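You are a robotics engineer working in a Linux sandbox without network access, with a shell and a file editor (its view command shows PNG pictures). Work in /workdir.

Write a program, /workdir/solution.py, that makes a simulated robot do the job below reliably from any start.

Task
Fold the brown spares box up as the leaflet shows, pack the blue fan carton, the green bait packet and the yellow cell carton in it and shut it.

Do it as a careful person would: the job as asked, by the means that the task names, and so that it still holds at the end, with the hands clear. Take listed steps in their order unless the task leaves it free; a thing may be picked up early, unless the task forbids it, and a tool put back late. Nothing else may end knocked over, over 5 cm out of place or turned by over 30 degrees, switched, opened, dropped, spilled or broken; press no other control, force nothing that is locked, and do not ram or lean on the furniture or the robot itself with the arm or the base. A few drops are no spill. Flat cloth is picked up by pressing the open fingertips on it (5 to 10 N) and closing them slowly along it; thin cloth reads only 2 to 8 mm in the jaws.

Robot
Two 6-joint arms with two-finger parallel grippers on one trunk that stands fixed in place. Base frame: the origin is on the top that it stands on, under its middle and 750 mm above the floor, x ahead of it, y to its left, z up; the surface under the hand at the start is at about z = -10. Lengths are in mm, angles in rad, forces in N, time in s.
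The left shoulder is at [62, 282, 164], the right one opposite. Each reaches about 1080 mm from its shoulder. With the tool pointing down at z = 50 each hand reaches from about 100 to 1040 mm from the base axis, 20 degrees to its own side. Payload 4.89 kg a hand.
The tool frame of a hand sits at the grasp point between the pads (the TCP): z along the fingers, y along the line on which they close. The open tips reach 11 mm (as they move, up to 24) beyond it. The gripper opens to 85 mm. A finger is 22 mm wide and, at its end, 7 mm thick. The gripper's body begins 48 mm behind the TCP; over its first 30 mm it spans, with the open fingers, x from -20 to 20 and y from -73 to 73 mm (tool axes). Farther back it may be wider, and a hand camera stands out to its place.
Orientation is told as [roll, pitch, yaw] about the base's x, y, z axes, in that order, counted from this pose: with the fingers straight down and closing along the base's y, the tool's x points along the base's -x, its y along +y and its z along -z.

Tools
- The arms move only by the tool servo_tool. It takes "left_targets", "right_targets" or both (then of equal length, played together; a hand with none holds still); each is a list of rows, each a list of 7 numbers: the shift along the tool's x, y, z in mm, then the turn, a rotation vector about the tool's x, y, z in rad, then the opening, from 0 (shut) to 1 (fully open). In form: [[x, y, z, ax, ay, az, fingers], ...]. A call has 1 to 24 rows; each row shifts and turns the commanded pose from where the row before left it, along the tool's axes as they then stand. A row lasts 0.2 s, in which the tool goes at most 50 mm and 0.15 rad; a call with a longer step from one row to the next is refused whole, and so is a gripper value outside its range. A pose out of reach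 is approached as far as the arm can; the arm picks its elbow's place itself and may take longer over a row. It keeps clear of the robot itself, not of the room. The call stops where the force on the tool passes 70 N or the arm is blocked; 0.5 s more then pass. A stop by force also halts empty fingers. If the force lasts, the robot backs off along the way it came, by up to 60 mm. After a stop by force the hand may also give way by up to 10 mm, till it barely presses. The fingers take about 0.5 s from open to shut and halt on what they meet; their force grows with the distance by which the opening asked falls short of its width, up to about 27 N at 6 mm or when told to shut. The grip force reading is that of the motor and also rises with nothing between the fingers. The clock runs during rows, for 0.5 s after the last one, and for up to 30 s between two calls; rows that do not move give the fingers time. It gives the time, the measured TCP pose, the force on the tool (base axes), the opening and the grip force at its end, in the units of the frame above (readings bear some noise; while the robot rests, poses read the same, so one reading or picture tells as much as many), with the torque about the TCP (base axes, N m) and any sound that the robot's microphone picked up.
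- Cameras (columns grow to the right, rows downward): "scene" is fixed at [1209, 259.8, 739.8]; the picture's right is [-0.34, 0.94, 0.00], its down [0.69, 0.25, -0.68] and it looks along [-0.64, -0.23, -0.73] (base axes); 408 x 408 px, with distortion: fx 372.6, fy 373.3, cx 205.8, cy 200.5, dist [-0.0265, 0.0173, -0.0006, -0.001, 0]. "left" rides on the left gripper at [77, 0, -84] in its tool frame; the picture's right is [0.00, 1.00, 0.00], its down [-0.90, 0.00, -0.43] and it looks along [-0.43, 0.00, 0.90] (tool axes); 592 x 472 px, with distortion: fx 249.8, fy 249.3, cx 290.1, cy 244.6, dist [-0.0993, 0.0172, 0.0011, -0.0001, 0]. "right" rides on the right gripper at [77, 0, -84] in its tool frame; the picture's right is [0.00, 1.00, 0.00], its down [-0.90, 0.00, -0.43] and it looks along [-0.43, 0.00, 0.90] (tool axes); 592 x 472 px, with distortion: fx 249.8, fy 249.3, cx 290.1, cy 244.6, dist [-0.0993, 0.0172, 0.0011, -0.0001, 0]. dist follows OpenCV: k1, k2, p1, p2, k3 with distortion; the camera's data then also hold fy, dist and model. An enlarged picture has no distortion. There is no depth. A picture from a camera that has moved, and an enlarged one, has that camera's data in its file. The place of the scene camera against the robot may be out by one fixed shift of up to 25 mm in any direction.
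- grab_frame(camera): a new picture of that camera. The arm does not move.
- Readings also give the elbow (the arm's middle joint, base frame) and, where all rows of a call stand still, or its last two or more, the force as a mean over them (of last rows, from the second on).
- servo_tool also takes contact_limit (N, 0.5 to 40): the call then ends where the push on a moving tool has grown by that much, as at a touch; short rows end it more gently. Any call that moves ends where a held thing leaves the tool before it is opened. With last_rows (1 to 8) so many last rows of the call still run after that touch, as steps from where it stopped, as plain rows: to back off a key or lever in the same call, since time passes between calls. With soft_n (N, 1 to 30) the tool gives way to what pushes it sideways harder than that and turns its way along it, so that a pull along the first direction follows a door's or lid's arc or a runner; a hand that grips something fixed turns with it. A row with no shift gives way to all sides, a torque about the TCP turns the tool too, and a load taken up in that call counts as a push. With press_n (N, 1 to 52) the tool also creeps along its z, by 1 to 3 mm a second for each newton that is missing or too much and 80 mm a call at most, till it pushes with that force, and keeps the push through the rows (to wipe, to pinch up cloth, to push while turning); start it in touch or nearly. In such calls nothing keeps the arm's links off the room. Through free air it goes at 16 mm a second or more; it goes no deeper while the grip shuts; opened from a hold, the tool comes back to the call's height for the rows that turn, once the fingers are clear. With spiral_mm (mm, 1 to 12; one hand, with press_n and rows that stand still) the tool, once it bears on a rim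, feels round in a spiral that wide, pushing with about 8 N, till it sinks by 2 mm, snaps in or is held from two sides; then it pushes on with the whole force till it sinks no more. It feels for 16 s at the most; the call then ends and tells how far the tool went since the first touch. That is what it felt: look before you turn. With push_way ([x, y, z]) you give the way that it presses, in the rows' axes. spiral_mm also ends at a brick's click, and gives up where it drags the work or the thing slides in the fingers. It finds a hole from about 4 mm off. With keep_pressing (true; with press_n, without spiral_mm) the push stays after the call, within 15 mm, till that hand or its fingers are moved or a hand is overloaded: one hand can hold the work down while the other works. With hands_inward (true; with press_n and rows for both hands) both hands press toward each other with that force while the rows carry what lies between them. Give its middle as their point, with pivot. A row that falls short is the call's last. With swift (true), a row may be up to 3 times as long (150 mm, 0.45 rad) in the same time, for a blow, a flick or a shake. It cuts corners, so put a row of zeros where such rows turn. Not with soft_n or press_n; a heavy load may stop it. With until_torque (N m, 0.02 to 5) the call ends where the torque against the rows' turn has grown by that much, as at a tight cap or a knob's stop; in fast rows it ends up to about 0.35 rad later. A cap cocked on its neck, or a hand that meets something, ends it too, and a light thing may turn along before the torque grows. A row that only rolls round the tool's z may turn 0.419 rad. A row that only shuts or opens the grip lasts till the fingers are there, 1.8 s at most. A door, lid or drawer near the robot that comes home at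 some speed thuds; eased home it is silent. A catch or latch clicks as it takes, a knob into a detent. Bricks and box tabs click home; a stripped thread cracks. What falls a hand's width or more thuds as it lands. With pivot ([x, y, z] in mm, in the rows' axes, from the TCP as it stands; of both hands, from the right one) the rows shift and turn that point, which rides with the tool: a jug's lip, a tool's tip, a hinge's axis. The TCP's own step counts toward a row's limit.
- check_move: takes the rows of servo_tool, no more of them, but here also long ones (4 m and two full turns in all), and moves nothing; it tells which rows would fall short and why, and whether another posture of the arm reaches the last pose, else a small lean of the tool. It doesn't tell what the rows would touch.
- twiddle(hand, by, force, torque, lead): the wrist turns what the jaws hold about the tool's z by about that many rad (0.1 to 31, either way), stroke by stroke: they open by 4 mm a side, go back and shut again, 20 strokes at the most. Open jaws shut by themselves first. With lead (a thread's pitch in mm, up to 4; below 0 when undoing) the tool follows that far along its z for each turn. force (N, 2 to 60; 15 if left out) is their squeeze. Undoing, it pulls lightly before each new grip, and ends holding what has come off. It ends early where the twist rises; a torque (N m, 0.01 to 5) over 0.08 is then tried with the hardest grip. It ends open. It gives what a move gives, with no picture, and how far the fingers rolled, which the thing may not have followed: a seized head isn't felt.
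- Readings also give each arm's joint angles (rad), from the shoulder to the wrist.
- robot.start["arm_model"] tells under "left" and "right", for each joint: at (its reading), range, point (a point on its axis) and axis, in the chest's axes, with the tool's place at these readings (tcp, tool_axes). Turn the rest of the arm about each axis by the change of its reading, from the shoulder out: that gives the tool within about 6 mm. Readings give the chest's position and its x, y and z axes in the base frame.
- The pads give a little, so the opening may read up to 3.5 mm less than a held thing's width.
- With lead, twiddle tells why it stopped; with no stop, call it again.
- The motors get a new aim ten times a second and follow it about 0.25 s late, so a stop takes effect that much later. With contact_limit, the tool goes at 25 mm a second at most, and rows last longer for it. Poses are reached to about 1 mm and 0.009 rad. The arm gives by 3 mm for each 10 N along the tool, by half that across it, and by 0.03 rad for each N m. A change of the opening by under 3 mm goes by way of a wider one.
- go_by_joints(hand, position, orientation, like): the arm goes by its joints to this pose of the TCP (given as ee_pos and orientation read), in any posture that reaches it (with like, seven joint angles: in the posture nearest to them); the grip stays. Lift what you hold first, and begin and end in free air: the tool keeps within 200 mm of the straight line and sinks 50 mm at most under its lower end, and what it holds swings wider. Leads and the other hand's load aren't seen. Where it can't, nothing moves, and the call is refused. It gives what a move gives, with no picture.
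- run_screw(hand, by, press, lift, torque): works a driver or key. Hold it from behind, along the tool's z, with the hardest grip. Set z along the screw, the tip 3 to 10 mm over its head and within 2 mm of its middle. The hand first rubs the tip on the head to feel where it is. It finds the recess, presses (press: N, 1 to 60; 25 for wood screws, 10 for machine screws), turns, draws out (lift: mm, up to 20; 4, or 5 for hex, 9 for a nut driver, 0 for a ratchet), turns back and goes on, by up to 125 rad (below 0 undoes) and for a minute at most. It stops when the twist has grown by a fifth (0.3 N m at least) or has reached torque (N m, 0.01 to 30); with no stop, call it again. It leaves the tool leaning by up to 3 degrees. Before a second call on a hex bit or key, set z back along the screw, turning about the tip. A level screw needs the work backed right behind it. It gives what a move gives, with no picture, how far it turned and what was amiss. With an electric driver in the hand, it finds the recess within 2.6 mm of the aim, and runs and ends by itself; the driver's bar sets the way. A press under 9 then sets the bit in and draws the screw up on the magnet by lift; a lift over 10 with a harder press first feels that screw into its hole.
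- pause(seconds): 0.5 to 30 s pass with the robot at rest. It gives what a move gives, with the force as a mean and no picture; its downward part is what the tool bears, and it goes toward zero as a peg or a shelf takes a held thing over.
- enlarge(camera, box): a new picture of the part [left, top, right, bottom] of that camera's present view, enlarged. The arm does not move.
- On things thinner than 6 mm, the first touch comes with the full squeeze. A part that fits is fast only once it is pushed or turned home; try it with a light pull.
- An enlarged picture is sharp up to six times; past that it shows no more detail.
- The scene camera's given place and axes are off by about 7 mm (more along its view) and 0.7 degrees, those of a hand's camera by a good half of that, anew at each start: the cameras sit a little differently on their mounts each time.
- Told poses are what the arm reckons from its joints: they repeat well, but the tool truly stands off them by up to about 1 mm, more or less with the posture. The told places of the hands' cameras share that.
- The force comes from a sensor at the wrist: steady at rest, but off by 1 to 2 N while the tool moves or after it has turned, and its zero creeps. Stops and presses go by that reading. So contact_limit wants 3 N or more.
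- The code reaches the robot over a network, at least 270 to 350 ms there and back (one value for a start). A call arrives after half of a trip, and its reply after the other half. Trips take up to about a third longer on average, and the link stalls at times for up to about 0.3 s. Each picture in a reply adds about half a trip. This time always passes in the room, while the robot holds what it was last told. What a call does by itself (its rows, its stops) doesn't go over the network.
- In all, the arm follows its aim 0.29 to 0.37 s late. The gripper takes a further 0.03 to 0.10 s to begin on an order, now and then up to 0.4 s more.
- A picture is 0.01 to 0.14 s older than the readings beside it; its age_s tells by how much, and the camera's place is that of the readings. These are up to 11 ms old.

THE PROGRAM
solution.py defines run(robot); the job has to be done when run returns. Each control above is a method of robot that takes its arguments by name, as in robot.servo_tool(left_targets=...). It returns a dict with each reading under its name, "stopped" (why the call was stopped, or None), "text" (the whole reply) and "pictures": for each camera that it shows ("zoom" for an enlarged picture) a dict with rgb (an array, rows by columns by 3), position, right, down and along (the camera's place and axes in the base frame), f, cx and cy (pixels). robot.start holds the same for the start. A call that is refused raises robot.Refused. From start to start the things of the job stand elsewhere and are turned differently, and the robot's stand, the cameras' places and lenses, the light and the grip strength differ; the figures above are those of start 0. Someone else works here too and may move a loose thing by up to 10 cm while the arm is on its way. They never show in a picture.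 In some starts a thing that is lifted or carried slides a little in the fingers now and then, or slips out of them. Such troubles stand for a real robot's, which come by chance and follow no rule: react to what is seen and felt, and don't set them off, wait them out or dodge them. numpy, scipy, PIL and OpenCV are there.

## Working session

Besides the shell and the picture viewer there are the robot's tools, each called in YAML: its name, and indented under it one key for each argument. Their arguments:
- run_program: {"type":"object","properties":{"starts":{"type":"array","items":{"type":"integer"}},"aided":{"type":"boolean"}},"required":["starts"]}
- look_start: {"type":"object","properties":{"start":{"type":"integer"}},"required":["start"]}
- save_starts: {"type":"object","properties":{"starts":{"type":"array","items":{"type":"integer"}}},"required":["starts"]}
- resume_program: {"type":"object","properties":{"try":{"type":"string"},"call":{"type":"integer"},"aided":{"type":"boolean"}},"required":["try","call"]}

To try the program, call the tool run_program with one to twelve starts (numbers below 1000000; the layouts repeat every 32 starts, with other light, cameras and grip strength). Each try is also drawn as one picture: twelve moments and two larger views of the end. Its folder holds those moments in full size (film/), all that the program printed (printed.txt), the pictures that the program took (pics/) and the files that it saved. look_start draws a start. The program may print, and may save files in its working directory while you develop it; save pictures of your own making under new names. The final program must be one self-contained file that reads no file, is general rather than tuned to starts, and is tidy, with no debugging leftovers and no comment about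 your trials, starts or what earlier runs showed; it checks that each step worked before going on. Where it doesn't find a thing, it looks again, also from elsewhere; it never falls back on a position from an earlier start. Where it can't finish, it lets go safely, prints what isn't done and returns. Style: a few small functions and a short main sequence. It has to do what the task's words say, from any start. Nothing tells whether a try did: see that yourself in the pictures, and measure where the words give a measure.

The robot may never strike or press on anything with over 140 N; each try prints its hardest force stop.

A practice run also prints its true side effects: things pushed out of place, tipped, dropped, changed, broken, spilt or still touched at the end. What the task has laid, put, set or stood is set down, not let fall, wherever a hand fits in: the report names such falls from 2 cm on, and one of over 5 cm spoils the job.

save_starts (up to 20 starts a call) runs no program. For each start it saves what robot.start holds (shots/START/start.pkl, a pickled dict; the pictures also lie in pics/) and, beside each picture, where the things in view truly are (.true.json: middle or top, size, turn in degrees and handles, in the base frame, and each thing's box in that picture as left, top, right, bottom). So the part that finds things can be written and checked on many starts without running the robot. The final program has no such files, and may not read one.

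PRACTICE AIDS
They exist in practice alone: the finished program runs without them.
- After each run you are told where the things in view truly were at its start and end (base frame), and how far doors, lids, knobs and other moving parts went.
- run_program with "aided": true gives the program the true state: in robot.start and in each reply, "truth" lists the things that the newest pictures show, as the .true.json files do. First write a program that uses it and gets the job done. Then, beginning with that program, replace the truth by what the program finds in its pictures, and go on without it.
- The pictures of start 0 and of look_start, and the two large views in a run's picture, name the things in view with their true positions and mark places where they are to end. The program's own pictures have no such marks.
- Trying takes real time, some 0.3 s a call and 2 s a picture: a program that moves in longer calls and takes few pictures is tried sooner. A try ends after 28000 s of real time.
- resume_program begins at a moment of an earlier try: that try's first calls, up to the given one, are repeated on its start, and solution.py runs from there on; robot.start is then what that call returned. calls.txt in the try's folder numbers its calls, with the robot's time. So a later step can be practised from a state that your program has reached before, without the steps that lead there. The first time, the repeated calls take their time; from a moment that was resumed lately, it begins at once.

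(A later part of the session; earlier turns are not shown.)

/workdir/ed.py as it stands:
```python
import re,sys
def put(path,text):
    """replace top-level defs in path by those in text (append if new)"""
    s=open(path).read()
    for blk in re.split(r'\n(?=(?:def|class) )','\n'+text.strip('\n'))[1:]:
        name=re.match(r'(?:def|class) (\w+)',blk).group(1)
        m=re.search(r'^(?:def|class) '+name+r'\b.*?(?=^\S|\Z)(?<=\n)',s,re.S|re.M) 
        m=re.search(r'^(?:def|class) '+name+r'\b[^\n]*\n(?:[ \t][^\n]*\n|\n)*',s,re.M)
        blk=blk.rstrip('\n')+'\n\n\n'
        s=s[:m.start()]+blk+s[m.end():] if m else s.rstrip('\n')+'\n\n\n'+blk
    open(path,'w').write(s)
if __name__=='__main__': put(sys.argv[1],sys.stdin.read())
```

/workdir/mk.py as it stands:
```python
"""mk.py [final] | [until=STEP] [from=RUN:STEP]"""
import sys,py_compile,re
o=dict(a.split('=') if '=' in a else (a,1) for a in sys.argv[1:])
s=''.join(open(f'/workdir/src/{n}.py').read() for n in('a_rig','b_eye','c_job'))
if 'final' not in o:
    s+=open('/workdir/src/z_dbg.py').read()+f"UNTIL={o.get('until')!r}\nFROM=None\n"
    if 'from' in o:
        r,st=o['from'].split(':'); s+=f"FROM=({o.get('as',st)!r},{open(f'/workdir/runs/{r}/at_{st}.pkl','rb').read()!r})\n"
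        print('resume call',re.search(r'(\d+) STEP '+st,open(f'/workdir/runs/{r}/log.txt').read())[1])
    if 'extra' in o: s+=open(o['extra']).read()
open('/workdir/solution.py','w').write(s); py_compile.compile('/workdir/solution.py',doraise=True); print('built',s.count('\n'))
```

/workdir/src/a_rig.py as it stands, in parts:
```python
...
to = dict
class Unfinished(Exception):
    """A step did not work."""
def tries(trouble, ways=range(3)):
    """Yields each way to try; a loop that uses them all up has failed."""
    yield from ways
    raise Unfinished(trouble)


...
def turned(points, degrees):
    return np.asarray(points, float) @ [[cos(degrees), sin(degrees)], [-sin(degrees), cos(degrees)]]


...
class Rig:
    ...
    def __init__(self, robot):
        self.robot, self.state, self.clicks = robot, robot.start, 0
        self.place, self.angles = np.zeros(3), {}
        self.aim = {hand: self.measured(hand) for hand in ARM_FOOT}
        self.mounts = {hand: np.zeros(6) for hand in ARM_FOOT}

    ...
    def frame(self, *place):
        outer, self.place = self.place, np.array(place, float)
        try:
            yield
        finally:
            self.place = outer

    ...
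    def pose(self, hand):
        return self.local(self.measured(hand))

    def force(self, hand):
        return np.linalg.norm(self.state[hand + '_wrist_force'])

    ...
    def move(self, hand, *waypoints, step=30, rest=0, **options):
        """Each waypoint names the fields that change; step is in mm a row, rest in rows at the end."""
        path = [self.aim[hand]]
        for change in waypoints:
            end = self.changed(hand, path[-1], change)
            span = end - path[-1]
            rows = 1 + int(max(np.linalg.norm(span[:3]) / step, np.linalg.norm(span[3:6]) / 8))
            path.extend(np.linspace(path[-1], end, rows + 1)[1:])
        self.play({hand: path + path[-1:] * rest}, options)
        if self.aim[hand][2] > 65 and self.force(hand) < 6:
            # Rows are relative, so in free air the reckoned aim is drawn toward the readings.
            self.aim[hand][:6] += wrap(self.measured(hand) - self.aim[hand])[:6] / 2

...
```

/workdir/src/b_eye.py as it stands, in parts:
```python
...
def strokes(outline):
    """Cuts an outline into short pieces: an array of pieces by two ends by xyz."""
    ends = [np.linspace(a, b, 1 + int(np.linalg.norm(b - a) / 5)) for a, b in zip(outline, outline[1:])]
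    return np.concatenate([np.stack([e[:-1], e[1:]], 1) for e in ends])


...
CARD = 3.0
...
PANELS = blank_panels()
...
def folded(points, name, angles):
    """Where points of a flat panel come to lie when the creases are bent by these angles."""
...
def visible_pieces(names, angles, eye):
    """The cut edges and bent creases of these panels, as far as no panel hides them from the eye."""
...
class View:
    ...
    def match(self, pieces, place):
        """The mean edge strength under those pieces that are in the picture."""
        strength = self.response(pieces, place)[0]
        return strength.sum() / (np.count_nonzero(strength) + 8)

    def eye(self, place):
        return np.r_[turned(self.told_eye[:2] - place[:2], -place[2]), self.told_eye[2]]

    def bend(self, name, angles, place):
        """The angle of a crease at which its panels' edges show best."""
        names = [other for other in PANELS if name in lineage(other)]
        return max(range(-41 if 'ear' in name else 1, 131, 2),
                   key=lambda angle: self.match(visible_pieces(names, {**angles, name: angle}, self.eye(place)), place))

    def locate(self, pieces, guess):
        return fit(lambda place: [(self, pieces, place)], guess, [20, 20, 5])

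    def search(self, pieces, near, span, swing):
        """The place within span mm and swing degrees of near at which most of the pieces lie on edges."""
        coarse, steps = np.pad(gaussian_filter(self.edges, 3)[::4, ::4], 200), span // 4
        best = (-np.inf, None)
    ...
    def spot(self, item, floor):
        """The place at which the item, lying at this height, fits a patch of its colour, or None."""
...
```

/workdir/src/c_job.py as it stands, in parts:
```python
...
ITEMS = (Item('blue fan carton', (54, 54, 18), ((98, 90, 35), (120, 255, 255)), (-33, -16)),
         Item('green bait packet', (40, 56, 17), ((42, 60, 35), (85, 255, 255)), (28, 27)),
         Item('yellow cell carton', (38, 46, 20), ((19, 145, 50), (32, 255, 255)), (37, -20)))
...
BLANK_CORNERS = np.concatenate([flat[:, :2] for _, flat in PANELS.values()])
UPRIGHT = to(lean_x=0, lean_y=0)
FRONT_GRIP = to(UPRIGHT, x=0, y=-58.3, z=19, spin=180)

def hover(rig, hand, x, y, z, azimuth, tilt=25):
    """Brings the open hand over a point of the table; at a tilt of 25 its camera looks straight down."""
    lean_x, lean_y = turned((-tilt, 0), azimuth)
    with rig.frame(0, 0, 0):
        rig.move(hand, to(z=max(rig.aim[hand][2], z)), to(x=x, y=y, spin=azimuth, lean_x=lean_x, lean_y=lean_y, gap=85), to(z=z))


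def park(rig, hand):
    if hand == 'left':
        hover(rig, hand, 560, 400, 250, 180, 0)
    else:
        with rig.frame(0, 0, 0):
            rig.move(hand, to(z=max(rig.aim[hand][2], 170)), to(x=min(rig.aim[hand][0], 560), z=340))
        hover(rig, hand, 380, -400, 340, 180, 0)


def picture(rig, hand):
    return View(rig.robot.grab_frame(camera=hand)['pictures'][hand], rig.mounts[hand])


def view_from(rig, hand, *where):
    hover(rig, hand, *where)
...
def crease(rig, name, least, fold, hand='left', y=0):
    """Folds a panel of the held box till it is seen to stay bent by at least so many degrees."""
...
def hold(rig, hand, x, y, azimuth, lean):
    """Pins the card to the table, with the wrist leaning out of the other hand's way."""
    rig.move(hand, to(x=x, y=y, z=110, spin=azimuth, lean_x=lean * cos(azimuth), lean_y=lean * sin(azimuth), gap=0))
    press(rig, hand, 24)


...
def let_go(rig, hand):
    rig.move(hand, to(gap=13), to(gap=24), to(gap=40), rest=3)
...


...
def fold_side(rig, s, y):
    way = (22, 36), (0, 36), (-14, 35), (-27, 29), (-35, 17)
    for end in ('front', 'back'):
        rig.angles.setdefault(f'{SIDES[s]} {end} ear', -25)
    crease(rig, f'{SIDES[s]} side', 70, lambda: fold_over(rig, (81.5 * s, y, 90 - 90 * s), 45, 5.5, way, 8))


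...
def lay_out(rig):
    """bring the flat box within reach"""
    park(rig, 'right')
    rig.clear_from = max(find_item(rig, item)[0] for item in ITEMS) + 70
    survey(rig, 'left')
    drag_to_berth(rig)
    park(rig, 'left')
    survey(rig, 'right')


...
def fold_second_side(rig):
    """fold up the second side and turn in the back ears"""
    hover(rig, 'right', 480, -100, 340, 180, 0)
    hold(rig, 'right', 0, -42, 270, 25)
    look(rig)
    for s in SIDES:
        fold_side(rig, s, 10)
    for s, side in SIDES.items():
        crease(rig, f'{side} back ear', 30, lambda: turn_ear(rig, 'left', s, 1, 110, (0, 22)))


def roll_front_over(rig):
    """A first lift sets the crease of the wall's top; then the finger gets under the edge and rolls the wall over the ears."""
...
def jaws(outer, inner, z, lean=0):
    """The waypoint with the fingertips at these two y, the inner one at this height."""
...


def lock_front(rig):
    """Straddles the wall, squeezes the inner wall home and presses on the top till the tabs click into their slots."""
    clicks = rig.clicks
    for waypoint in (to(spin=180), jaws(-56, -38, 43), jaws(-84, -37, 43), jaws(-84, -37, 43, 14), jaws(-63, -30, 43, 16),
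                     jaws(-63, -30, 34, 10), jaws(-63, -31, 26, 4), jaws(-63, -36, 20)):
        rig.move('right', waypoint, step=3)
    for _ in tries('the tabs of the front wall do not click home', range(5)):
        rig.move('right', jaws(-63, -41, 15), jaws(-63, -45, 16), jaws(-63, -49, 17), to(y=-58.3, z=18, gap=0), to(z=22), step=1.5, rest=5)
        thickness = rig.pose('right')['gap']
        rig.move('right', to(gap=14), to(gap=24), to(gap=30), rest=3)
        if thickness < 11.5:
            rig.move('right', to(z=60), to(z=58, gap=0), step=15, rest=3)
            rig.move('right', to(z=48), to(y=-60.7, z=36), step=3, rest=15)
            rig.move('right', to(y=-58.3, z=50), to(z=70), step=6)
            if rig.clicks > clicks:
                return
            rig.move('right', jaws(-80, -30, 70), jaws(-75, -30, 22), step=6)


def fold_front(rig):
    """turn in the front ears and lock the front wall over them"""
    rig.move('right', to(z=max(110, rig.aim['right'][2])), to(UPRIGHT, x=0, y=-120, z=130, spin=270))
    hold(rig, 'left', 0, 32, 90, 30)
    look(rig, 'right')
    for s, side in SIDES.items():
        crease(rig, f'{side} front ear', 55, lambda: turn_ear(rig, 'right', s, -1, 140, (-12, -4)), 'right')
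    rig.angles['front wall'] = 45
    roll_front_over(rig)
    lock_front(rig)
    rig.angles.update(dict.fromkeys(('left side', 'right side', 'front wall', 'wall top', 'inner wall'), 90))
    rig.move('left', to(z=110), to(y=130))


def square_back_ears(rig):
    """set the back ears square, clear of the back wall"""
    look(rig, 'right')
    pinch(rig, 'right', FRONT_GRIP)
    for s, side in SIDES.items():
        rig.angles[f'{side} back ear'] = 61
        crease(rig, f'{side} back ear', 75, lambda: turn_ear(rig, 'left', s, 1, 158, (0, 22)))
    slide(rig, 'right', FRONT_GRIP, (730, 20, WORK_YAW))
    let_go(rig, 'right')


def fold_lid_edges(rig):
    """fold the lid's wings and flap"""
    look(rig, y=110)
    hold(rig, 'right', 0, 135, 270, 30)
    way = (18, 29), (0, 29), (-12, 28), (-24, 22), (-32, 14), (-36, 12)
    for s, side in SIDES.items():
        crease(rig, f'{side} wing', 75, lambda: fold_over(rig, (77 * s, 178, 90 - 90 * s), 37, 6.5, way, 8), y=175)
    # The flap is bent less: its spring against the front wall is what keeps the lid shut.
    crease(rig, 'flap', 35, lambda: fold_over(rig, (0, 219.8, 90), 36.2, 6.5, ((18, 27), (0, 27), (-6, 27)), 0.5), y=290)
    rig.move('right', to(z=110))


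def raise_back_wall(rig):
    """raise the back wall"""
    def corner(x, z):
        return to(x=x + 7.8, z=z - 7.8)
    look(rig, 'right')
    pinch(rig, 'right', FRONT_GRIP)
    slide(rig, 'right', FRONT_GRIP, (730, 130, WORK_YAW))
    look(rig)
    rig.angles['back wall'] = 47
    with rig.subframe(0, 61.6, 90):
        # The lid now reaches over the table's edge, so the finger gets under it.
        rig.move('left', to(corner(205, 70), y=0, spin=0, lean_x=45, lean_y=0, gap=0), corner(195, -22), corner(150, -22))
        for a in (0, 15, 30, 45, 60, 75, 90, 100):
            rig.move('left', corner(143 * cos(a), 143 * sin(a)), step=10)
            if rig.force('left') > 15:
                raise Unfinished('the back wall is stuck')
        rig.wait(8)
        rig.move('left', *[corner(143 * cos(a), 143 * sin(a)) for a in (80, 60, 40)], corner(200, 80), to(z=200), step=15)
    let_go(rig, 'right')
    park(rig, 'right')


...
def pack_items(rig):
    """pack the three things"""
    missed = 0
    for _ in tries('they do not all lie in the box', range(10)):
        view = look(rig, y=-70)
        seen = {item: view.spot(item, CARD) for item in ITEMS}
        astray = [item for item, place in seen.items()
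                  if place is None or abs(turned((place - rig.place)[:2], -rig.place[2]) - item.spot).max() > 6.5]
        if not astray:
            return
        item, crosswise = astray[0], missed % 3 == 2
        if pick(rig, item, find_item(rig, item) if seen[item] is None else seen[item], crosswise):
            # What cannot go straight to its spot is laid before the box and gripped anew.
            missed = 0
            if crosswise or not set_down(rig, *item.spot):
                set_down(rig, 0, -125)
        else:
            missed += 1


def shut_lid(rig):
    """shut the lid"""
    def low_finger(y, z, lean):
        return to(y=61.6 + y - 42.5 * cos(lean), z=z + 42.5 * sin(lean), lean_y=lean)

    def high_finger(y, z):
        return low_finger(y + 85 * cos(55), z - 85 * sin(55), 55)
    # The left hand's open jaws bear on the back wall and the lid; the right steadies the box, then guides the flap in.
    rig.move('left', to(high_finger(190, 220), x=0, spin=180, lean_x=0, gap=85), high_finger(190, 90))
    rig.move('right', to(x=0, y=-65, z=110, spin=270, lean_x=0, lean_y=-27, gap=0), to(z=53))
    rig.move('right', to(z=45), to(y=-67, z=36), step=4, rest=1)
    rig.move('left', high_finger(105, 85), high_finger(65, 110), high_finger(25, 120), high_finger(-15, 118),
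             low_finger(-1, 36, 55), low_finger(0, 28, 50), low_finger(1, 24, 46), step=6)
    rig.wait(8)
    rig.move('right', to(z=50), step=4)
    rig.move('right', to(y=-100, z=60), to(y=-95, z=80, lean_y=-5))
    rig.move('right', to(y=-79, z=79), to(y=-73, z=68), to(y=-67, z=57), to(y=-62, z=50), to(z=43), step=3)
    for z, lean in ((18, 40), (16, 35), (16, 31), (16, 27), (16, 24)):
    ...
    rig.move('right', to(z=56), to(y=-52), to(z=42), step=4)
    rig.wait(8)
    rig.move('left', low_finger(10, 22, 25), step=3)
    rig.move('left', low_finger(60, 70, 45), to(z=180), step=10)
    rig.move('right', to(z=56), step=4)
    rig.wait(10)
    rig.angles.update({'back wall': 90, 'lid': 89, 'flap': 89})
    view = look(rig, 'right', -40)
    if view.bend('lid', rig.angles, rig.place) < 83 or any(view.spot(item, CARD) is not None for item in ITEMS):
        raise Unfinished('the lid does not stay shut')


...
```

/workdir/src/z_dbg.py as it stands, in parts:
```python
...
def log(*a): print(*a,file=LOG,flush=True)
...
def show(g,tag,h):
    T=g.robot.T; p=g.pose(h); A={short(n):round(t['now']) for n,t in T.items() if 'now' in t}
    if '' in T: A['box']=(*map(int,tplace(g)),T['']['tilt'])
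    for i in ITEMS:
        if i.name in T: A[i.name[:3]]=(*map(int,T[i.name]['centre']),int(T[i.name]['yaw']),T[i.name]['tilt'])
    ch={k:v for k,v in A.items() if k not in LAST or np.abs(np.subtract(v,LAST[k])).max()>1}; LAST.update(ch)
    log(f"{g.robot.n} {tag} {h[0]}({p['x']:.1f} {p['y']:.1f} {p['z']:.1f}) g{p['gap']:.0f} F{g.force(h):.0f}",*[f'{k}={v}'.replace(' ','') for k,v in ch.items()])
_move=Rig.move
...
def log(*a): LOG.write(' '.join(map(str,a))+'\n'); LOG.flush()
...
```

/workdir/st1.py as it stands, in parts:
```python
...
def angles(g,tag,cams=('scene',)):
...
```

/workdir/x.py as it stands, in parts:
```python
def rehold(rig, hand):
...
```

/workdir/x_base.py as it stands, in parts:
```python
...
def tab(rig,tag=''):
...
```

```bash
cd /workdir
python - <<'E'
import re
p='src/a_rig.py'; s=open(p).read()
s=s.replace("""    def force(self, hand):
        return np.linalg.norm(self.state[hand + '_wrist_force'])""","""    def force(self, hand):
        return np.array(self.state[hand + '_wrist_force'])""")
s=s.replace("if self.aim[hand][2] > 65 and self.force(hand) < 6:","if self.aim[hand][2] > 65:")
s=s.replace("self.place, self.angles = np.zeros(3), {}","self.place, self.angles, self.clear_from = np.zeros(3), {}, 0")
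open(p,'w').write(s)
p='src/z_dbg.py'; s=open(p).read()
s=s.replace("F{g.force(h):.0f}","F{np.linalg.norm(g.force(h)):.0f}")
open(p,'w').write(s)
p='src/b_eye.py'; s=open(p).read()
a=s.index("    def bend("); b=s.index("    def locate(")
s=s[:a]+'''    def bend(self, name, angles, place):
        """The angle at which the corrugated edge of a raised panel shows best; 1 if it does not show."""
        def clarity(angle):
            points = folded(strokes(PANELS[name][1]), name, {**angles, name: angle}).mean(1)
            cells = self.cells(points[points[:, 2] > 20], place)
            return np.percentile(map_coordinates(grain, cells.T, order=1), 25) if len(cells) > 3 else 0
        green = np.log(self.rgb[..., 1] + 10.0)
        grain = gaussian_filter(abs(gaussian_filter(green, 0.8) - gaussian_filter(green, 2)), 2)
        best = max(range(-41, 131, 2), key=clarity)
        return best if clarity(best) > 0.015 else 1

'''+s[b:]
open(p,'w').write(s)
p='src/c_job.py'; s=open(p).read()
def rep(a,b):
    global s
    assert s.count(a)==1,(a,s.count(a)); s=s.replace(a,b)
rep("for item in ITEMS) + 70","for item in ITEMS) + 85")
rep("side', 70, lambda","side', 78, lambda")
rep("back ear', 30, lambda","back ear', 45, lambda")
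rep("front ear', 55, lambda","front ear', 70, lambda")
rep("""        rig.angles[f'{side} back ear'] = 61
        crease(rig, f'{side} back ear', 75,""","""        crease(rig, f'{side} back ear', 84,""")
rep("wing', 75, lambda","wing', 84, lambda")
rep("'flap', 35, lambda","'flap', 44, lambda")
rep("""    hover(rig, 'right', 480, -100, 340, 180, 0)
    hold(rig, 'right', 0, -42""","""    stand_by(rig, 'right')
    hold(rig, 'right', 0, -42""")
rep("    park(rig, 'left')\n","    stand_by(rig, 'left')\n")
rep("            park(rig, hand)\n","            stand_by(rig, hand)\n")
rep("""    let_go(rig, 'right')
    park(rig, 'right')
""","""    let_go(rig, 'right')
""")
s=s.replace("park(rig, 'right')","make_room(rig)")
rep('''    """pack the three things"""
''','''    """pack the three things"""
    make_room(rig)
''')
rep("""        for a in (0, 15, 30, 45, 60, 75, 90, 100):
""","""        idle = rig.force('left')
        for a in (0, 15, 30, 45, 60, 75, 90, 100):
""")
rep("if rig.force('left') > 15:","if np.linalg.norm(rig.force('left') - idle) > 12:")
rep("""    rig.move('right', to(x=0, y=-65, z=110, spin=270""","""    stand_by(rig, 'right')
    rig.move('right', to(x=0, y=-65, z=110, spin=270""")
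rep("""    if view.bend('lid', rig.angles, rig.place) < 83 or any(view.spot(item, CARD) is not None for item in ITEMS):
""","""    lid = max(range(60, 100, 2), key=lambda a: view.match(visible_pieces(['lid'], {**rig.angles, 'lid': a}, view.eye(rig.place)), rig.place))
    if lid < 83 or any(view.spot(item, CARD) is not None for item in ITEMS):
""")
a=s.index("def hover("); b=s.index("def picture(")
s=s[:a]+'''def hover(rig, hand, x, y, z, azimuth, tilt=25):
    """Brings the open hand over a point of the table; at a tilt of 25 its camera looks straight down."""
    lean_x, lean_y = turned((-tilt, 0), azimuth)
    out, height = rig.aim[hand][0], max(rig.aim[hand][2], 70)
    rise = max(z - height, 0)
    with rig.frame(0, 0, 0):
        # The hand draws back as it rises, for the arm reaches less far up there.
        rig.move(hand, to(z=height), to(x=min(out, max(out - 0.6 * rise, 560)), z=height + rise),
                 to(x=x, y=y, spin=azimuth, lean_x=lean_x, lean_y=lean_y, gap=85), to(z=z))


def stand_by(rig, hand):
    """Takes the hand to a place from which its way to the box is clear of the leaflet."""
    hover(rig, hand, *STANDBY[hand], 180, 0)


def make_room(rig):
    hover(rig, 'right', 380, -400, 340, 180, 0)


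'''+s[b:]
rep("UPRIGHT = to(","STANDBY = {'left': (560, 400, 250), 'right': (480, -100, 340)}\nUPRIGHT = to(")
rep("""    for _ in tries('the tabs of the front wall do not click home', range(5)):""","""    for rise in tries('the tabs of the front wall do not click home', (0, 4, 4, 2, 6)):""")
rep("""        rig.move('right', to(gap=14), to(gap=24), to(gap=30), rest=3)
""","""        rig.move('right', to(z=22 + rise, gap=14), to(gap=24), to(gap=30), step=1.5, rest=3)
""")
open(p,'w').write(s)
E
cp x_base.py x.py; cat >> x.py <<'E'
def experiment(rig):
    def m(tag,*w,**k): rig.move('right',*w,**k); tab(rig,tag)
    for rise in (4,4,6):
        m('in',jaws(-80, -30, 70), jaws(-75, -30, 22), step=6)
        m('pinch', jaws(-63, -41, 15), jaws(-63, -45, 16), jaws(-63, -49, 17), to(y=-58.3, z=18, gap=0), to(z=22), step=1.5, rest=5)
        m('open',to(z=22 + rise, gap=14), to(gap=24), to(gap=30), step=1.5, rest=3)
        m('up', to(z=60), to(z=58, gap=0), step=15, rest=3)
        m('seat', to(z=48), to(y=-60.7, z=36), step=3, rest=15)
        m('off', to(y=-58.3, z=50), to(z=70), step=6)
        if rig.clicks: break
E
python mk.py extra=x.py
```

```text
built 900
```

resume_program:
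  try: "051_start10"
  call: 139
  aided: true

```text
start 10: the program ran to its end; ended at 509 s after 18 calls; force stops 0; side effects: spares box is still touched; spares box inner is still touched; picture: runs/053_start10/film.png
truly, at the start (base frame, mm): brown spares box middle [747.0, 51.0, -8.0], turned -95.0 degrees; blue fan carton middle [427.0, -75.0, 11.0], turned -35.0 degrees; brown spares box inside top [749.0, 51.0, -7.0], turned -95.0 degrees; green bait packet middle [472.0, -2.0, 11.0], turned -31.0 degrees; yellow cell carton middle [516.0, 71.0, 12.0], turned -28.0 degrees; box leaflet middle [720.0, -331.0, 123.0], turned 168.0 degrees; brown spares box left front ear middle [671.0, 162.0, -8.0], turned to -0.0 degrees (shut 90.0, open 0.0); brown spares box left side middle [757.0, 154.0, -8.0], turned to -0.0 degrees (shut 90.0, open 0.0); narrow parts board middle [472.0, -2.0, -4.0], turned -31.0 degrees; brown spares box right front ear middle [651.0, -45.0, -8.0], turned to -0.0 degrees (shut 90.0, open 0.0); brown spares box inner wall middle [612.0, 63.0, -8.0], turned to 0.0 degrees (shut 90.0, open 0.0); brown spares box wall top middle [638.0, 61.0, -8.0], turned to -0.0 degrees (shut 90.0, open 0.0); brown spares box front wall middle [663.0, 59.0, -8.0], turned to -0.0 degrees (shut 90.0, open 0.0); brown spares box left back ear middle [840.0, 146.0, -8.0], turned to 0.0 degrees (shut 90.0, open 0.0); brown spares box right side middle [737.0, -53.0, -8.0], turned to -0.0 degrees (shut 90.0, open 0.0)
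truly, at the end (base frame, mm): brown spares box middle [730.0, 129.0, -9.0], turned -19.0 degrees; blue fan carton middle [411.0, -93.0, 11.0], turned -42.0 degrees; brown spares box inside top [731.0, 131.0, -7.0], turned -19.0 degrees; green bait packet middle [464.0, -27.0, 11.0], turned -39.0 degrees; yellow cell carton middle [517.0, 39.0, 12.0], turned -36.0 degrees; brown spares box inner wall middle [707.0, 61.0, 51.0], turned to -16.6 degrees (shut 90.0, open 0.0); brown spares box back wall middle [758.0, 209.0, -8.0], turned to 1.7 degrees (shut 90.0, open 0.0); brown spares box wall top middle [703.0, 48.0, 30.0], turned to 85.5 degrees (shut 90.0, open 0.0); brown spares box left back ear middle [696.0, 216.0, 15.0], turned to 60.4 degrees (shut 90.0, open 0.0); brown spares box right back ear middle [812.0, 177.0, 16.0], turned to 59.1 degrees (shut 90.0, open 0.0); brown spares box front wall middle [706.0, 58.0, 10.0], turned to 53.1 degrees (shut 90.0, open 0.0); brown spares box left front ear middle [659.0, 89.0, 16.0], turned to 84.7 degrees (shut 90.0, open 0.0); brown spares box right front ear middle [763.0, 53.0, 17.0], turned to 82.8 degrees (shut 90.0, open 0.0); brown spares box left side middle [652.0, 156.0, 14.0], turned to 86.4 degrees (shut 90.0, open 0.0); brown spares box right side middle [810.0, 102.0, 14.0], turned to 83.8 degrees (shut 90.0, open 0.0); brown spares box lid middle [783.0, 284.0, -6.0], turned to -0.5 degrees (shut 90.0, open 0.0)
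truly, parts that move: brown spares box left front ear turns from 90 (shut) to 0 (open) degrees: -0 at the start, -0 to 104.3 on the way, 84.7 at the end; brown spares box left side turns from 90 (shut) to 0 (open) degrees: -0 at the start, -0 to 91.3 on the way, 86.4 at the end; brown spares box right front ear turns from 90 (shut) to 0 (open) degrees: -0 at the start, -0 to 104.3 on the way, 82.8 at the end; brown spares box inner wall turns from 90 (shut) to 0 (open) degrees: 0 at the start, -36.5 to 110.3 on the way, -16.6 at the end; brown spares box wall top turns from 90 (shut) to 0 (open) degrees: -0 at the start, -0 to 150.9 on the way, 85.5 at the end; brown spares box front wall turns from 90 (shut) to 0 (open) degrees: -0 at the start, -0 to 90 on the way, 53.1 at the end; brown spares box left back ear turns from 90 (shut) to 0 (open) degrees: 0 at the start, 0 to 60.5 on the way, 60.4 at the end; brown spares box right side turns from 90 (shut) to 0 (open) degrees: -0 at the start, -0 to 91.3 on the way, 83.8 at the end
1 in y-51.0 z22.5 g45.6 [-1. -1.  1.] [89.7, 69.8, 107.9] tab -53.44 4.33 clicks 0
2 pinch y-58.0 z19.2 g9.2 [ 1.  1. -8.] [90.0, 69.8, 110.3] tab -55.30 4.25 clicks 0
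3 open y-57.1 z27.5 g30.0 [-1. -1.  3.] [86.5, 68.8, 79.5] tab -32.46 12.81 clicks 0
4 up y-57.7 z58.3 g0.0 [-1. -1.  0.] [51.9, 55.9, 62.8] tab -43.29 50.67 clicks 0
5 seat y-57.0 z47.3 g0.0 [-5.  1. 20.] [52.8, 56.0, 66.6] tab -42.16 47.36 clicks 0
6 off y-57.8 z70.8 g0.0 [-1. -0.  1.] [51.6, 56.0, 64.0] tab -43.37 49.76 clicks 0
7 in y-54.7 z38.9 g48.4 [ -7. -13.  31.] [42.4, 103.7, 13.2] tab -47.47 51.40 clicks 0
8 pinch y-64.5 z34.9 g26.0 [ -3. -23.  28.] [38.1, 148.4, -36.5] tab -51.63 50.80 clicks 0
9 open y-62.8 z33.5 g33.2 [ -5. -19.  17.] [32.7, 133.1, -14.2] tab -53.64 48.69 clicks 0
10 up y-59.4 z62.1 g10.4 [-6. -7.  9.] [51.4, 99.5, -22.7] tab -56.15 75.02 clicks 0
11 seat y-65.3 z40.5 g12.0 [ -4. -14.  11.] [26.2, 137.7, -22.0] tab -60.35 50.77 clicks 0
12 off y-59.2 z72.0 g6.9 [-3. -4.  5.] [57.5, 85.0, -22.7] tab -58.22 82.29 clicks 0
13 in y-56.0 z33.0 g48.4 [ -5. -17.  22.] [34.4, 135.2, -18.7] tab -53.07 49.84 clicks 0
14 pinch y-63.9 z32.8 g25.2 [ -4. -24.  26.] [34.1, 150.9, -36.4] tab -54.02 49.37 clicks 0
15 open y-61.0 z33.5 g31.6 [ -3. -15.  13.] [29.9, 130.4, -10.0] tab -55.47 48.32 clicks 0
16 up y-58.8 z61.1 g9.2 [-3. -6.  7.] [45.9, 99.4, -14.3] tab -58.07 71.35 clicks 0
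17 seat y-63.4 z39.4 g10.4 [ -4. -13.  10.] [21.7, 136.3, -15.8] tab -61.87 48.02 clicks 0
18 off y-58.6 z70.7 g6.4 [-2. -4.  3.] [52.7, 86.5, -16.6] tab -59.69 79.31 clicks 0
```

```bash
cd /workdir && cat runs/052*/printed.txt; for d in runs/05[01]*; do echo -n "${d#runs/} "; grep -E "lock_front" $d/log.txt | sed -n 8,10p | sed -E 's/^[0-9]+ lock_front r//; s/ (bw|l|ls|rs|lbe|rbe|lfe|rfe)=-?[0-9]+//g' | tr '\n' '|'; grep -A6 "STEP fold_front" $d/log.txt >/dev/null; awk '/STEP fold_front/{f=1} f&&/LOOK/{print; exit}' $d/log.txt | grep -oE "err \[.*\]"; done 2>/dev/null | cut -c1-230
```

```text
1 in y-56.8 z19.5 g35.1 [-1. -1.  0.] [89.7, 69.8, 107.9] tab -53.44 4.33 clicks 0
2 near y-57.6 z18.5 g14.0 [-0. -0.  1.] [89.7, 69.8, 107.8] tab -53.37 4.33 clicks 0
3 pinch0 y-58.1 z18.8 g9.2 [-3. -4. -5.] [89.9, 71.2, 109.0] tab -55.32 4.10 clicks 0
4 open y-57.7 z25.6 g24.4 [-1. -1.  1.] [89.6, 76.1, 102.7] tab -54.08 3.60 clicks 0
5 near y-57.5 z18.0 g14.0 [-1. -0.  1.] [89.5, 76.6, 102.3] tab -54.15 3.55 clicks 0
6 pinch6 y-58.3 z19.3 g9.7 [-0.  2. -7.] [89.7, 77.5, 102.9] tab -55.28 3.41 clicks 0
7 open y-57.8 z25.6 g24.4 [-1. -2.  1.] [89.5, 77.5, 101.4] tab -54.12 3.45 clicks 0
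8 near y-57.8 z18.0 g14.4 [-1. -0.  1.] [89.5, 77.6, 101.3] tab -54.12 3.43 clicks 0
9 pinch7.5 y-58.1 z19.3 g9.7 [-3. -3. -5.] [89.6, 78.8, 101.6] tab -55.25 3.27 clicks 0
10 open y-57.7 z25.4 g23.9 [-1. -0.  1.] [89.5, 78.7, 100.2] tab -54.09 3.31 clicks 0
11 near y-57.7 z37.9 g14.0 [-1. -1.  1.] [89.5, 78.7, 100.2] tab -54.09 3.31 clicks 0
12 pinch y-58.0 z38.7 g9.7 [ 1. -1. -6.] [89.6, 78.5, 101.9] tab -55.26 3.30 clicks 0
13 open y-57.7 z43.8 g23.9 [-1. -1.  2.] [89.5, 77.9, 101.0] tab -54.11 3.40 clicks 0
050_start11 (-0.5 -48.4 21.3) g28 F4 iw=45|(-0.3 -56.9 19.9) g9 F8 wt=71 iw=109|(-0.1 -58.2 22.8) g30 F1 wt=78 iw=101|err [-0.1  0.1 -0.1]
050_start17 (0.4 -46.8 24.1) g28 F7 iw=40|(0.1 -53.5 21.0) g16 F7 fw=88 wt=83 iw=82|(0.1 -55.5 23.5) g30 F3 wt=76 iw=77|err [ 0.1 -0.6 -0.3]
050_start18 (-0.2 -49.0 21.3) g27 F4 iw=48|(0.0 -57.4 20.1) g9 F9 iw=110 wt=71 fw=90|(-0.3 -58.1 22.1) g30 F2 iw=100 wt=79|err [0.2 0.7 0.5]
050_start21 (-0.9 -48.3 20.7) g28 F3 iw=49|(-0.9 -55.7 19.4) g9 F10 iw=109 wt=71 fw=90|(-0.5 -58.7 21.9) g30 F1 iw=101 wt=78|err [-0.4 -0.3 -0.2]
050_start3 (0.1 -49.1 24.5) g28 F6 iw=43 fw=89|(-0.8 -57.1 21.8) g9 F7 iw=109 wt=71|(-0.1 -58.8 23.3) g30 F1 iw=100 wt=79|err [-1.  -0.4 -0.4]
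050_start30 (0.3 -49.9 23.1) g28 F5 iw=45 fw=88|(0.1 -58.1 21.0) g9 F5 iw=109 wt=71 fw=90|(-0.1 -58.7 23.2) g30 F1 iw=100 wt=79|err [ 0.2 -1.1 -0.2]
050_start4 (-0.1 -48.5 21.8) g28 F5 iw=44|(-0.5 -57.3 20.5) g9 F3 iw=108 wt=72|(0.1 -58.2 22.0) g30 F1 iw=100 wt=79|err [-0.5  0.8  0.1]
050_start8 051_start10 (0.6 -50.2 22.9) g28 F5 iw=44 wt=96 fw=90 box=(729,126,-20,0)|(0.5 -56.1 21.9) g17 F4 iw=75 wt=88 fw=88|(0.0 -57.4 24.5) g30 F3 iw=66 wt=82|err [ 0.1 -0.5  0.2]
051_start12 (0.0 -48.7 22.2) g28 F4 iw=48|(-0.5 -56.4 20.1) g9 F12 fw=90 wt=71 iw=109|(0.4 -58.8 22.4) g30 F1 wt=79 iw=100|err [ 0.6 -1.7 -0.6]
051_start18 (-0.3 -49.1 20.9) g27 F5 iw=48|(-0.1 -57.2 19.9) g9 F6 iw=109 wt=71|(0.3 -58.3 22.5) g30 F2 iw=100 wt=79|err [-0.7  0.1  0.2]
051_start19 (0.0 -49.1 20.6) g28 F4 iw=47|(0.0 -57.2 20.6) g9 F7 iw=109 wt=71|(0.1 -58.3 22.8) g30 F1 iw=101 wt=78|err [ 0.  -0.6  0.2]
051_start3 (0.3 -48.8 21.4) g27 F4 iw=47|(0.6 -57.0 20.0) g9 F11 iw=110 wt=70 fw=90|(0.7 -58.9 23.0) g30 F1 iw=108|err [-0.4  0.   0.1]
051_start30 (-0.5 -48.8 21.5) g28 F4 iw=46|(-0.7 -57.3 20.0) g9 F7 iw=109 wt=72 fw=90|(-0.1 -57.8 22.4) g30 F1 iw=100 wt=79|err [ 1.  -1.6  0.3]
051_start31 err [ 0.  -2.3 -0. ]
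051_start4 err [-0.2 -1.2 -0.1]
051_start45 (0.1 -49.6 22.5) g27 F3 iw=48|(0.1 -56.8 20.5) g9 F11 fw=90 wt=71 iw=110|(1.0 -59.3 22.8) g30 F2 wt=78 iw=101|err [ 0.9 -1.5 -0.2]
051_start8 
```

```bash
cd /workdir && cp x_base.py x.py; cat >> x.py <<'E'
def experiment(rig):
    def m(tag,*w,**k): rig.move('right',*w,**k); tab(rig,tag)
    m('in',jaws(-80, -30, 70), jaws(-75, -30, 22), step=6)
    m('pinch', jaws(-63, -41, 15), jaws(-63, -45, 16), jaws(-63, -49, 17), to(y=-58.3, z=18, gap=0), to(z=22), step=1.5, rest=5)
    for z in (18,14,10,6,2,-2):
        m('down',to(z=z,y=-58.3-(20-z)*.2),step=2,rest=1)
        if rig.clicks: break
    m('back',to(z=rig.pose('right')['z'],y=-58.3),step=3,rest=1)
    m('open',to(gap=14), to(gap=24), to(gap=30), rest=3)
    m('up', to(z=60), to(z=58, gap=0), step=15, rest=3)
    m('seat', to(z=48), to(y=-60.7, z=36), step=3, rest=15)
    m('off', to(y=-58.3, z=50), to(z=70), step=6)
E
python mk.py extra=x.py
```

```text
built 902
```

resume_program:
  try: "051_start10"
  call: 139
  aided: true

```text
start 10: the program ran to its end; ended at 465 s after 13 calls; force stops 0; side effects: spares box is still touched; picture: runs/054_start10/film.png
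truly, at the start (base frame, mm): brown spares box middle [747.0, 51.0, -8.0], turned -95.0 degrees; blue fan carton middle [427.0, -75.0, 11.0], turned -35.0 degrees; brown spares box inside top [749.0, 51.0, -7.0], turned -95.0 degrees; green bait packet middle [472.0, -2.0, 11.0], turned -31.0 degrees; yellow cell carton middle [516.0, 71.0, 12.0], turned -28.0 degrees; box leaflet middle [720.0, -331.0, 123.0], turned 168.0 degrees; brown spares box left front ear middle [671.0, 162.0, -8.0], turned to -0.0 degrees (shut 90.0, open 0.0); brown spares box left side middle [757.0, 154.0, -8.0], turned to -0.0 degrees (shut 90.0, open 0.0); narrow parts board middle [472.0, -2.0, -4.0], turned -31.0 degrees; brown spares box right front ear middle [651.0, -45.0, -8.0], turned to -0.0 degrees (shut 90.0, open 0.0); brown spares box inner wall middle [612.0, 63.0, -8.0], turned to 0.0 degrees (shut 90.0, open 0.0); brown spares box wall top middle [638.0, 61.0, -8.0], turned to -0.0 degrees (shut 90.0, open 0.0); brown spares box front wall middle [663.0, 59.0, -8.0], turned to -0.0 degrees (shut 90.0, open 0.0); brown spares box left back ear middle [840.0, 146.0, -8.0], turned to 0.0 degrees (shut 90.0, open 0.0); brown spares box right side middle [737.0, -53.0, -8.0], turned to -0.0 degrees (shut 90.0, open 0.0)
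truly, at the end (base frame, mm): brown spares box middle [728.0, 126.0, -9.0], turned -20.0 degrees; blue fan carton middle [411.0, -93.0, 11.0], turned -42.0 degrees; brown spares box inside top [729.0, 127.0, -7.0], turned -20.0 degrees; green bait packet middle [464.0, -27.0, 11.0], turned -39.0 degrees; yellow cell carton middle [517.0, 39.0, 12.0], turned -36.0 degrees; brown spares box back wall middle [756.0, 205.0, -8.0], turned to 2.1 degrees (shut 90.0, open 0.0); brown spares box wall top middle [709.0, 70.0, 37.0], turned to 84.5 degrees (shut 90.0, open 0.0); brown spares box left back ear middle [696.0, 212.0, 14.0], turned to 60.4 degrees (shut 90.0, open 0.0); brown spares box right back ear middle [809.0, 173.0, 14.0], turned to 59.1 degrees (shut 90.0, open 0.0); brown spares box inner wall middle [710.0, 74.0, 15.0], turned to 94.5 degrees (shut 90.0, open 0.0); brown spares box front wall middle [708.0, 67.0, 14.0], turned to 89.4 degrees (shut 90.0, open 0.0); brown spares box left front ear middle [659.0, 88.0, 14.0], turned to 89.6 degrees (shut 90.0, open 0.0); brown spares box right front ear middle [759.0, 53.0, 15.0], turned to 89.6 degrees (shut 90.0, open 0.0); brown spares box right side middle [806.0, 98.0, 14.0], turned to 88.9 degrees (shut 90.0, open 0.0); brown spares box left side middle [651.0, 153.0, 14.0], turned to 89.8 degrees (shut 90.0, open 0.0); brown spares box lid middle [783.0, 279.0, -6.0], turned to -0.5 degrees (shut 90.0, open 0.0)
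truly, parts that move: brown spares box left front ear turns from 90 (shut) to 0 (open) degrees: -0 at the start, -0 to 89.6 on the way, 89.6 at the end; brown spares box left side turns from 90 (shut) to 0 (open) degrees: -0 at the start, -0 to 89.9 on the way, 89.8 at the end; brown spares box right front ear turns from 90 (shut) to 0 (open) degrees: -0 at the start, -0 to 89.6 on the way, 89.6 at the end; brown spares box inner wall turns from 90 (shut) to 0 (open) degrees: 0 at the start, 0 to 110.3 on the way, 94.5 at the end; brown spares box wall top turns from 90 (shut) to 0 (open) degrees: -0 at the start, -0 to 84.5 on the way, 84.5 at the end; brown spares box front wall turns from 90 (shut) to 0 (open) degrees: -0 at the start, -0 to 90 on the way, 89.4 at the end; brown spares box left back ear turns from 90 (shut) to 0 (open) degrees: 0 at the start, 0 to 60.5 on the way, 60.4 at the end; brown spares box right side turns from 90 (shut) to 0 (open) degrees: -0 at the start, -0 to 89 on the way, 88.9 at the end
1 in y-51.0 z22.5 g45.6 [-1. -1.  1.] [89.7, 69.8, 107.9] tab -53.44 4.33 clicks 0
2 pinch y-58.0 z19.2 g9.2 [ 1.  1. -8.] [90.0, 69.8, 110.3] tab -55.30 4.25 clicks 0
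3 down y-58.1 z16.9 g9.2 [-1. -4. -2.] [90.0, 70.1, 110.1] tab -55.36 4.21 clicks 0
4 down y-58.1 z16.9 g9.2 [-1. -3.  3.] [90.0, 70.2, 110.0] tab -55.36 4.20 clicks 0
5 down y-58.1 z16.9 g9.2 [-5. -2. 12.] [90.0, 70.2, 109.9] tab -55.28 4.20 clicks 0
6 down y-58.2 z16.9 g9.2 [-3. -0. 18.] [90.0, 70.4, 109.7] tab -55.27 4.18 clicks 0
7 down y-58.1 z16.8 g9.2 [-8. -2. 27.] [89.9, 71.0, 109.1] tab -55.25 4.13 clicks 0
8 down y-58.2 z16.5 g9.2 [-8. -1. 34.] [89.8, 73.1, 107.2] tab -55.34 3.90 clicks 0
9 back y-58.2 z16.4 g9.7 [ 1. -0. -4.] [89.9, 74.8, 105.5] tab -55.28 3.69 clicks 0
10 open y-58.0 z17.0 g30.4 [-1. -1.  0.] [89.6, 76.0, 102.8] tab -54.08 3.61 clicks 0
11 up y-58.2 z59.0 g0.0 [-1. -1.  1.] [89.5, 76.2, 102.6] tab -54.08 3.60 clicks 0
12 seat y-58.2 z47.9 g0.0 [-5.  2. 20.] [89.3, 84.5, 94.6] tab -54.14 2.65 clicks 2
13 off y-58.3 z71.1 g0.0 [-0. -1.  1.] [89.4, 84.5, 94.5] tab -54.06 2.64 clicks 2
```

```bash
cd /workdir && cp x_base.py x.py; cat >> x.py <<'E'
def experiment(rig):
    def m(tag,*w,**k): rig.move('right',*w,**k); tab(rig,tag)
    m('in',jaws(-80, -30, 70), jaws(-75, -30, 22), step=6)
    m('pinch', jaws(-63, -41, 15), jaws(-63, -45, 16), jaws(-63, -49, 17), to(y=-58.3, z=18, gap=0), to(z=22), step=1.5, rest=5)
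    m('ease',to(z=18,gap=6.5),rest=2)
    for z in (12,8,4,0,-3):
        m('down',to(z=z,y=-58.3-(20-z)*.2),step=2,rest=1)
    m('open',to(z=8,y=-59,gap=14), to(gap=24), to(y=-58.3,gap=30), rest=3)
    m('up', to(z=60), to(z=58, gap=0), step=15, rest=3)
    m('seat', to(z=48), to(y=-60.7, z=36), step=3, rest=15)
    m('off', to(y=-58.3, z=50), to(z=70), step=6)
E
python mk.py extra=x.py
```

```text
built 901
```

resume_program:
  try: "051_start10"
  call: 139
  aided: true

```text
start 10: the program ran to its end; ended at 462 s after 12 calls; force stops 0; side effects: spares box is still touched; picture: runs/055_start10/film.png
truly, at the start (base frame, mm): brown spares box middle [747.0, 51.0, -8.0], turned -95.0 degrees; blue fan carton middle [427.0, -75.0, 11.0], turned -35.0 degrees; brown spares box inside top [749.0, 51.0, -7.0], turned -95.0 degrees; green bait packet middle [472.0, -2.0, 11.0], turned -31.0 degrees; yellow cell carton middle [516.0, 71.0, 12.0], turned -28.0 degrees; box leaflet middle [720.0, -331.0, 123.0], turned 168.0 degrees; brown spares box left front ear middle [671.0, 162.0, -8.0], turned to -0.0 degrees (shut 90.0, open 0.0); brown spares box left side middle [757.0, 154.0, -8.0], turned to -0.0 degrees (shut 90.0, open 0.0); narrow parts board middle [472.0, -2.0, -4.0], turned -31.0 degrees; brown spares box right front ear middle [651.0, -45.0, -8.0], turned to -0.0 degrees (shut 90.0, open 0.0); brown spares box inner wall middle [612.0, 63.0, -8.0], turned to 0.0 degrees (shut 90.0, open 0.0); brown spares box wall top middle [638.0, 61.0, -8.0], turned to -0.0 degrees (shut 90.0, open 0.0); brown spares box front wall middle [663.0, 59.0, -8.0], turned to -0.0 degrees (shut 90.0, open 0.0); brown spares box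 left back ear middle [840.0, 146.0, -8.0], turned to 0.0 degrees (shut 90.0, open 0.0); brown spares box right side middle [737.0, -53.0, -8.0], turned to -0.0 degrees (shut 90.0, open 0.0)
truly, at the end (base frame, mm): brown spares box middle [728.0, 126.0, -9.0], turned -20.0 degrees; blue fan carton middle [411.0, -93.0, 11.0], turned -42.0 degrees; brown spares box inside top [729.0, 127.0, -7.0], turned -20.0 degrees; green bait packet middle [464.0, -27.0, 11.0], turned -39.0 degrees; yellow cell carton middle [517.0, 39.0, 12.0], turned -36.0 degrees; brown spares box back wall middle [756.0, 205.0, -8.0], turned to 2.0 degrees (shut 90.0, open 0.0); brown spares box wall top middle [708.0, 71.0, 37.0], turned to 84.5 degrees (shut 90.0, open 0.0); brown spares box left back ear middle [696.0, 212.0, 14.0], turned to 60.4 degrees (shut 90.0, open 0.0); brown spares box right back ear middle [809.0, 172.0, 14.0], turned to 59.2 degrees (shut 90.0, open 0.0); brown spares box inner wall middle [710.0, 74.0, 15.0], turned to 94.5 degrees (shut 90.0, open 0.0); brown spares box front wall middle [707.0, 67.0, 14.0], turned to 89.4 degrees (shut 90.0, open 0.0); brown spares box right front ear middle [759.0, 53.0, 15.0], turned to 89.6 degrees (shut 90.0, open 0.0); brown spares box left front ear middle [658.0, 88.0, 14.0], turned to 89.6 degrees (shut 90.0, open 0.0); brown spares box right side middle [805.0, 98.0, 14.0], turned to 88.9 degrees (shut 90.0, open 0.0); brown spares box left side middle [651.0, 153.0, 14.0], turned to 89.9 degrees (shut 90.0, open 0.0); brown spares box lid middle [783.0, 279.0, -6.0], turned to -0.5 degrees (shut 90.0, open 0.0)
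truly, parts that move: brown spares box left front ear turns from 90 (shut) to 0 (open) degrees: -0 at the start, -0 to 89.6 on the way, 89.6 at the end; brown spares box left side turns from 90 (shut) to 0 (open) degrees: -0 at the start, -0 to 89.9 on the way, 89.9 at the end; brown spares box right front ear turns from 90 (shut) to 0 (open) degrees: -0 at the start, -0 to 89.6 on the way, 89.6 at the end; brown spares box inner wall turns from 90 (shut) to 0 (open) degrees: 0 at the start, 0 to 110.7 on the way, 94.5 at the end; brown spares box wall top turns from 90 (shut) to 0 (open) degrees: -0 at the start, -0 to 84.5 on the way, 84.5 at the end; brown spares box front wall turns from 90 (shut) to 0 (open) degrees: -0 at the start, -0 to 90 on the way, 89.4 at the end; brown spares box left back ear turns from 90 (shut) to 0 (open) degrees: 0 at the start, 0 to 60.5 on the way, 60.4 at the end; brown spares box right side turns from 90 (shut) to 0 (open) degrees: -0 at the start, -0 to 89 on the way, 88.9 at the end
1 in y-51.8 z22.2 g45.2 [-1. -1.  0.] [89.7, 69.8, 107.9] tab -53.44 4.33 clicks 0
2 pinch y-58.2 z18.1 g9.2 [ 1.  2. -5.] [90.0, 69.3, 110.7] tab -55.24 4.30 clicks 0
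3 ease y-58.2 z16.5 g9.2 [-2. -4. -4.] [90.0, 70.2, 109.8] tab -55.20 4.20 clicks 0
4 down y-58.2 z16.3 g9.2 [-5. -3.  8.] [89.9, 70.6, 109.4] tab -55.19 4.17 clicks 0
5 down y-58.3 z15.4 g9.7 [-4. -2. 12.] [89.6, 78.8, 101.6] tab -55.25 3.27 clicks 0
6 down y-58.3 z13.1 g9.7 [-3. -0. 14.] [89.6, 80.5, 100.0] tab -55.29 3.07 clicks 2
7 down y-58.3 z10.3 g9.7 [-2.  4. 14.] [89.6, 80.5, 100.0] tab -55.29 3.07 clicks 2
8 down y-58.5 z7.2 g9.2 [-2.  4. 15.] [89.6, 80.5, 100.0] tab -55.29 3.07 clicks 2
9 open y-58.1 z9.2 g30.0 [-1. -0.  1.] [89.4, 80.5, 98.5] tab -54.13 3.11 clicks 2
10 up y-57.9 z58.6 g0.0 [-1. -1.  1.] [89.4, 80.5, 98.5] tab -54.13 3.11 clicks 2
11 seat y-57.5 z48.0 g0.0 [-3.  2. 21.] [89.4, 84.5, 94.5] tab -54.06 2.64 clicks 2
12 off y-58.3 z71.0 g0.0 [-1. -1.  1.] [89.4, 84.5, 94.5] tab -54.06 2.64 clicks 2
```

```bash
cd /workdir && python ed.py src/c_job.py <<'E'
def squeeze_front(rig):
    """Straddles the wall and squeezes the inner wall against it, rising so that the tabs do not jam on the floor."""
    for waypoint in (to(spin=180), jaws(-56, -38, 43), jaws(-84, -37, 43), jaws(-84, -37, 43, 14), jaws(-63, -30, 43, 16),
                     jaws(-63, -30, 34, 10), jaws(-63, -31, 26, 4), jaws(-63, -36, 20)):
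        rig.move('right', waypoint, step=3)
    for _ in tries('the inner wall does not close', range(5)):
        rig.move('right', jaws(-63, -41, 15), jaws(-63, -45, 16), jaws(-63, -49, 17), to(y=-58.3, z=18, gap=0), to(z=22), step=1.5, rest=5)
        if 5 < rig.pose('right')['gap'] < 11.5:
            return
        rig.move('right', to(gap=24), to(gap=30), rest=3)

def lock_front(rig):
    """Strokes the squeezed wall down with an eased grip, so that the tabs click into their slots, then presses on its top."""
    clicks = rig.clicks
    rig.move('right', to(z=18, gap=6.5), rest=2)
    rig.move('right', to(y=-62.7, z=-2), step=2, rest=2)
    rig.move('right', to(y=-59, z=8, gap=14), to(gap=24), to(y=-58.3, gap=30), rest=3)
    rig.move('right', to(z=60), to(z=58, gap=0), step=15, rest=3)
    rig.move('right', to(z=48), to(y=-60.7, z=36), step=3, rest=15)
    rig.move('right', to(y=-58.3, z=50), to(z=70), step=6)
    if rig.clicks == clicks:
        raise Unfinished('the tabs of the front wall do not click home')
E
python - <<'E'
import re
p='/workdir/src/c_job.py'; s=open(p).read()
m=re.search(r'^def squeeze_front.*?\n\n\n',s,re.S|re.M); blk=m[0]; s=s[:m.start()]+s[m.end():]
s=s.replace("def lock_front(",blk+"def lock_front(").rstrip('\n')+'\n'
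s=s.replace("""    clicks = rig.clicks
""","").replace("if rig.clicks == clicks:","if not rig.clicks:")
s=s.replace("""    rig.angles['front wall'] = 45
    roll_front_over(rig)
""","""    rig.angles['front wall'], rig.clicks = 45, 0
    roll_front_over(rig)
    squeeze_front(rig)
""")
open(p,'w').write(s)
E
python mk.py
```

```text
built 888
```

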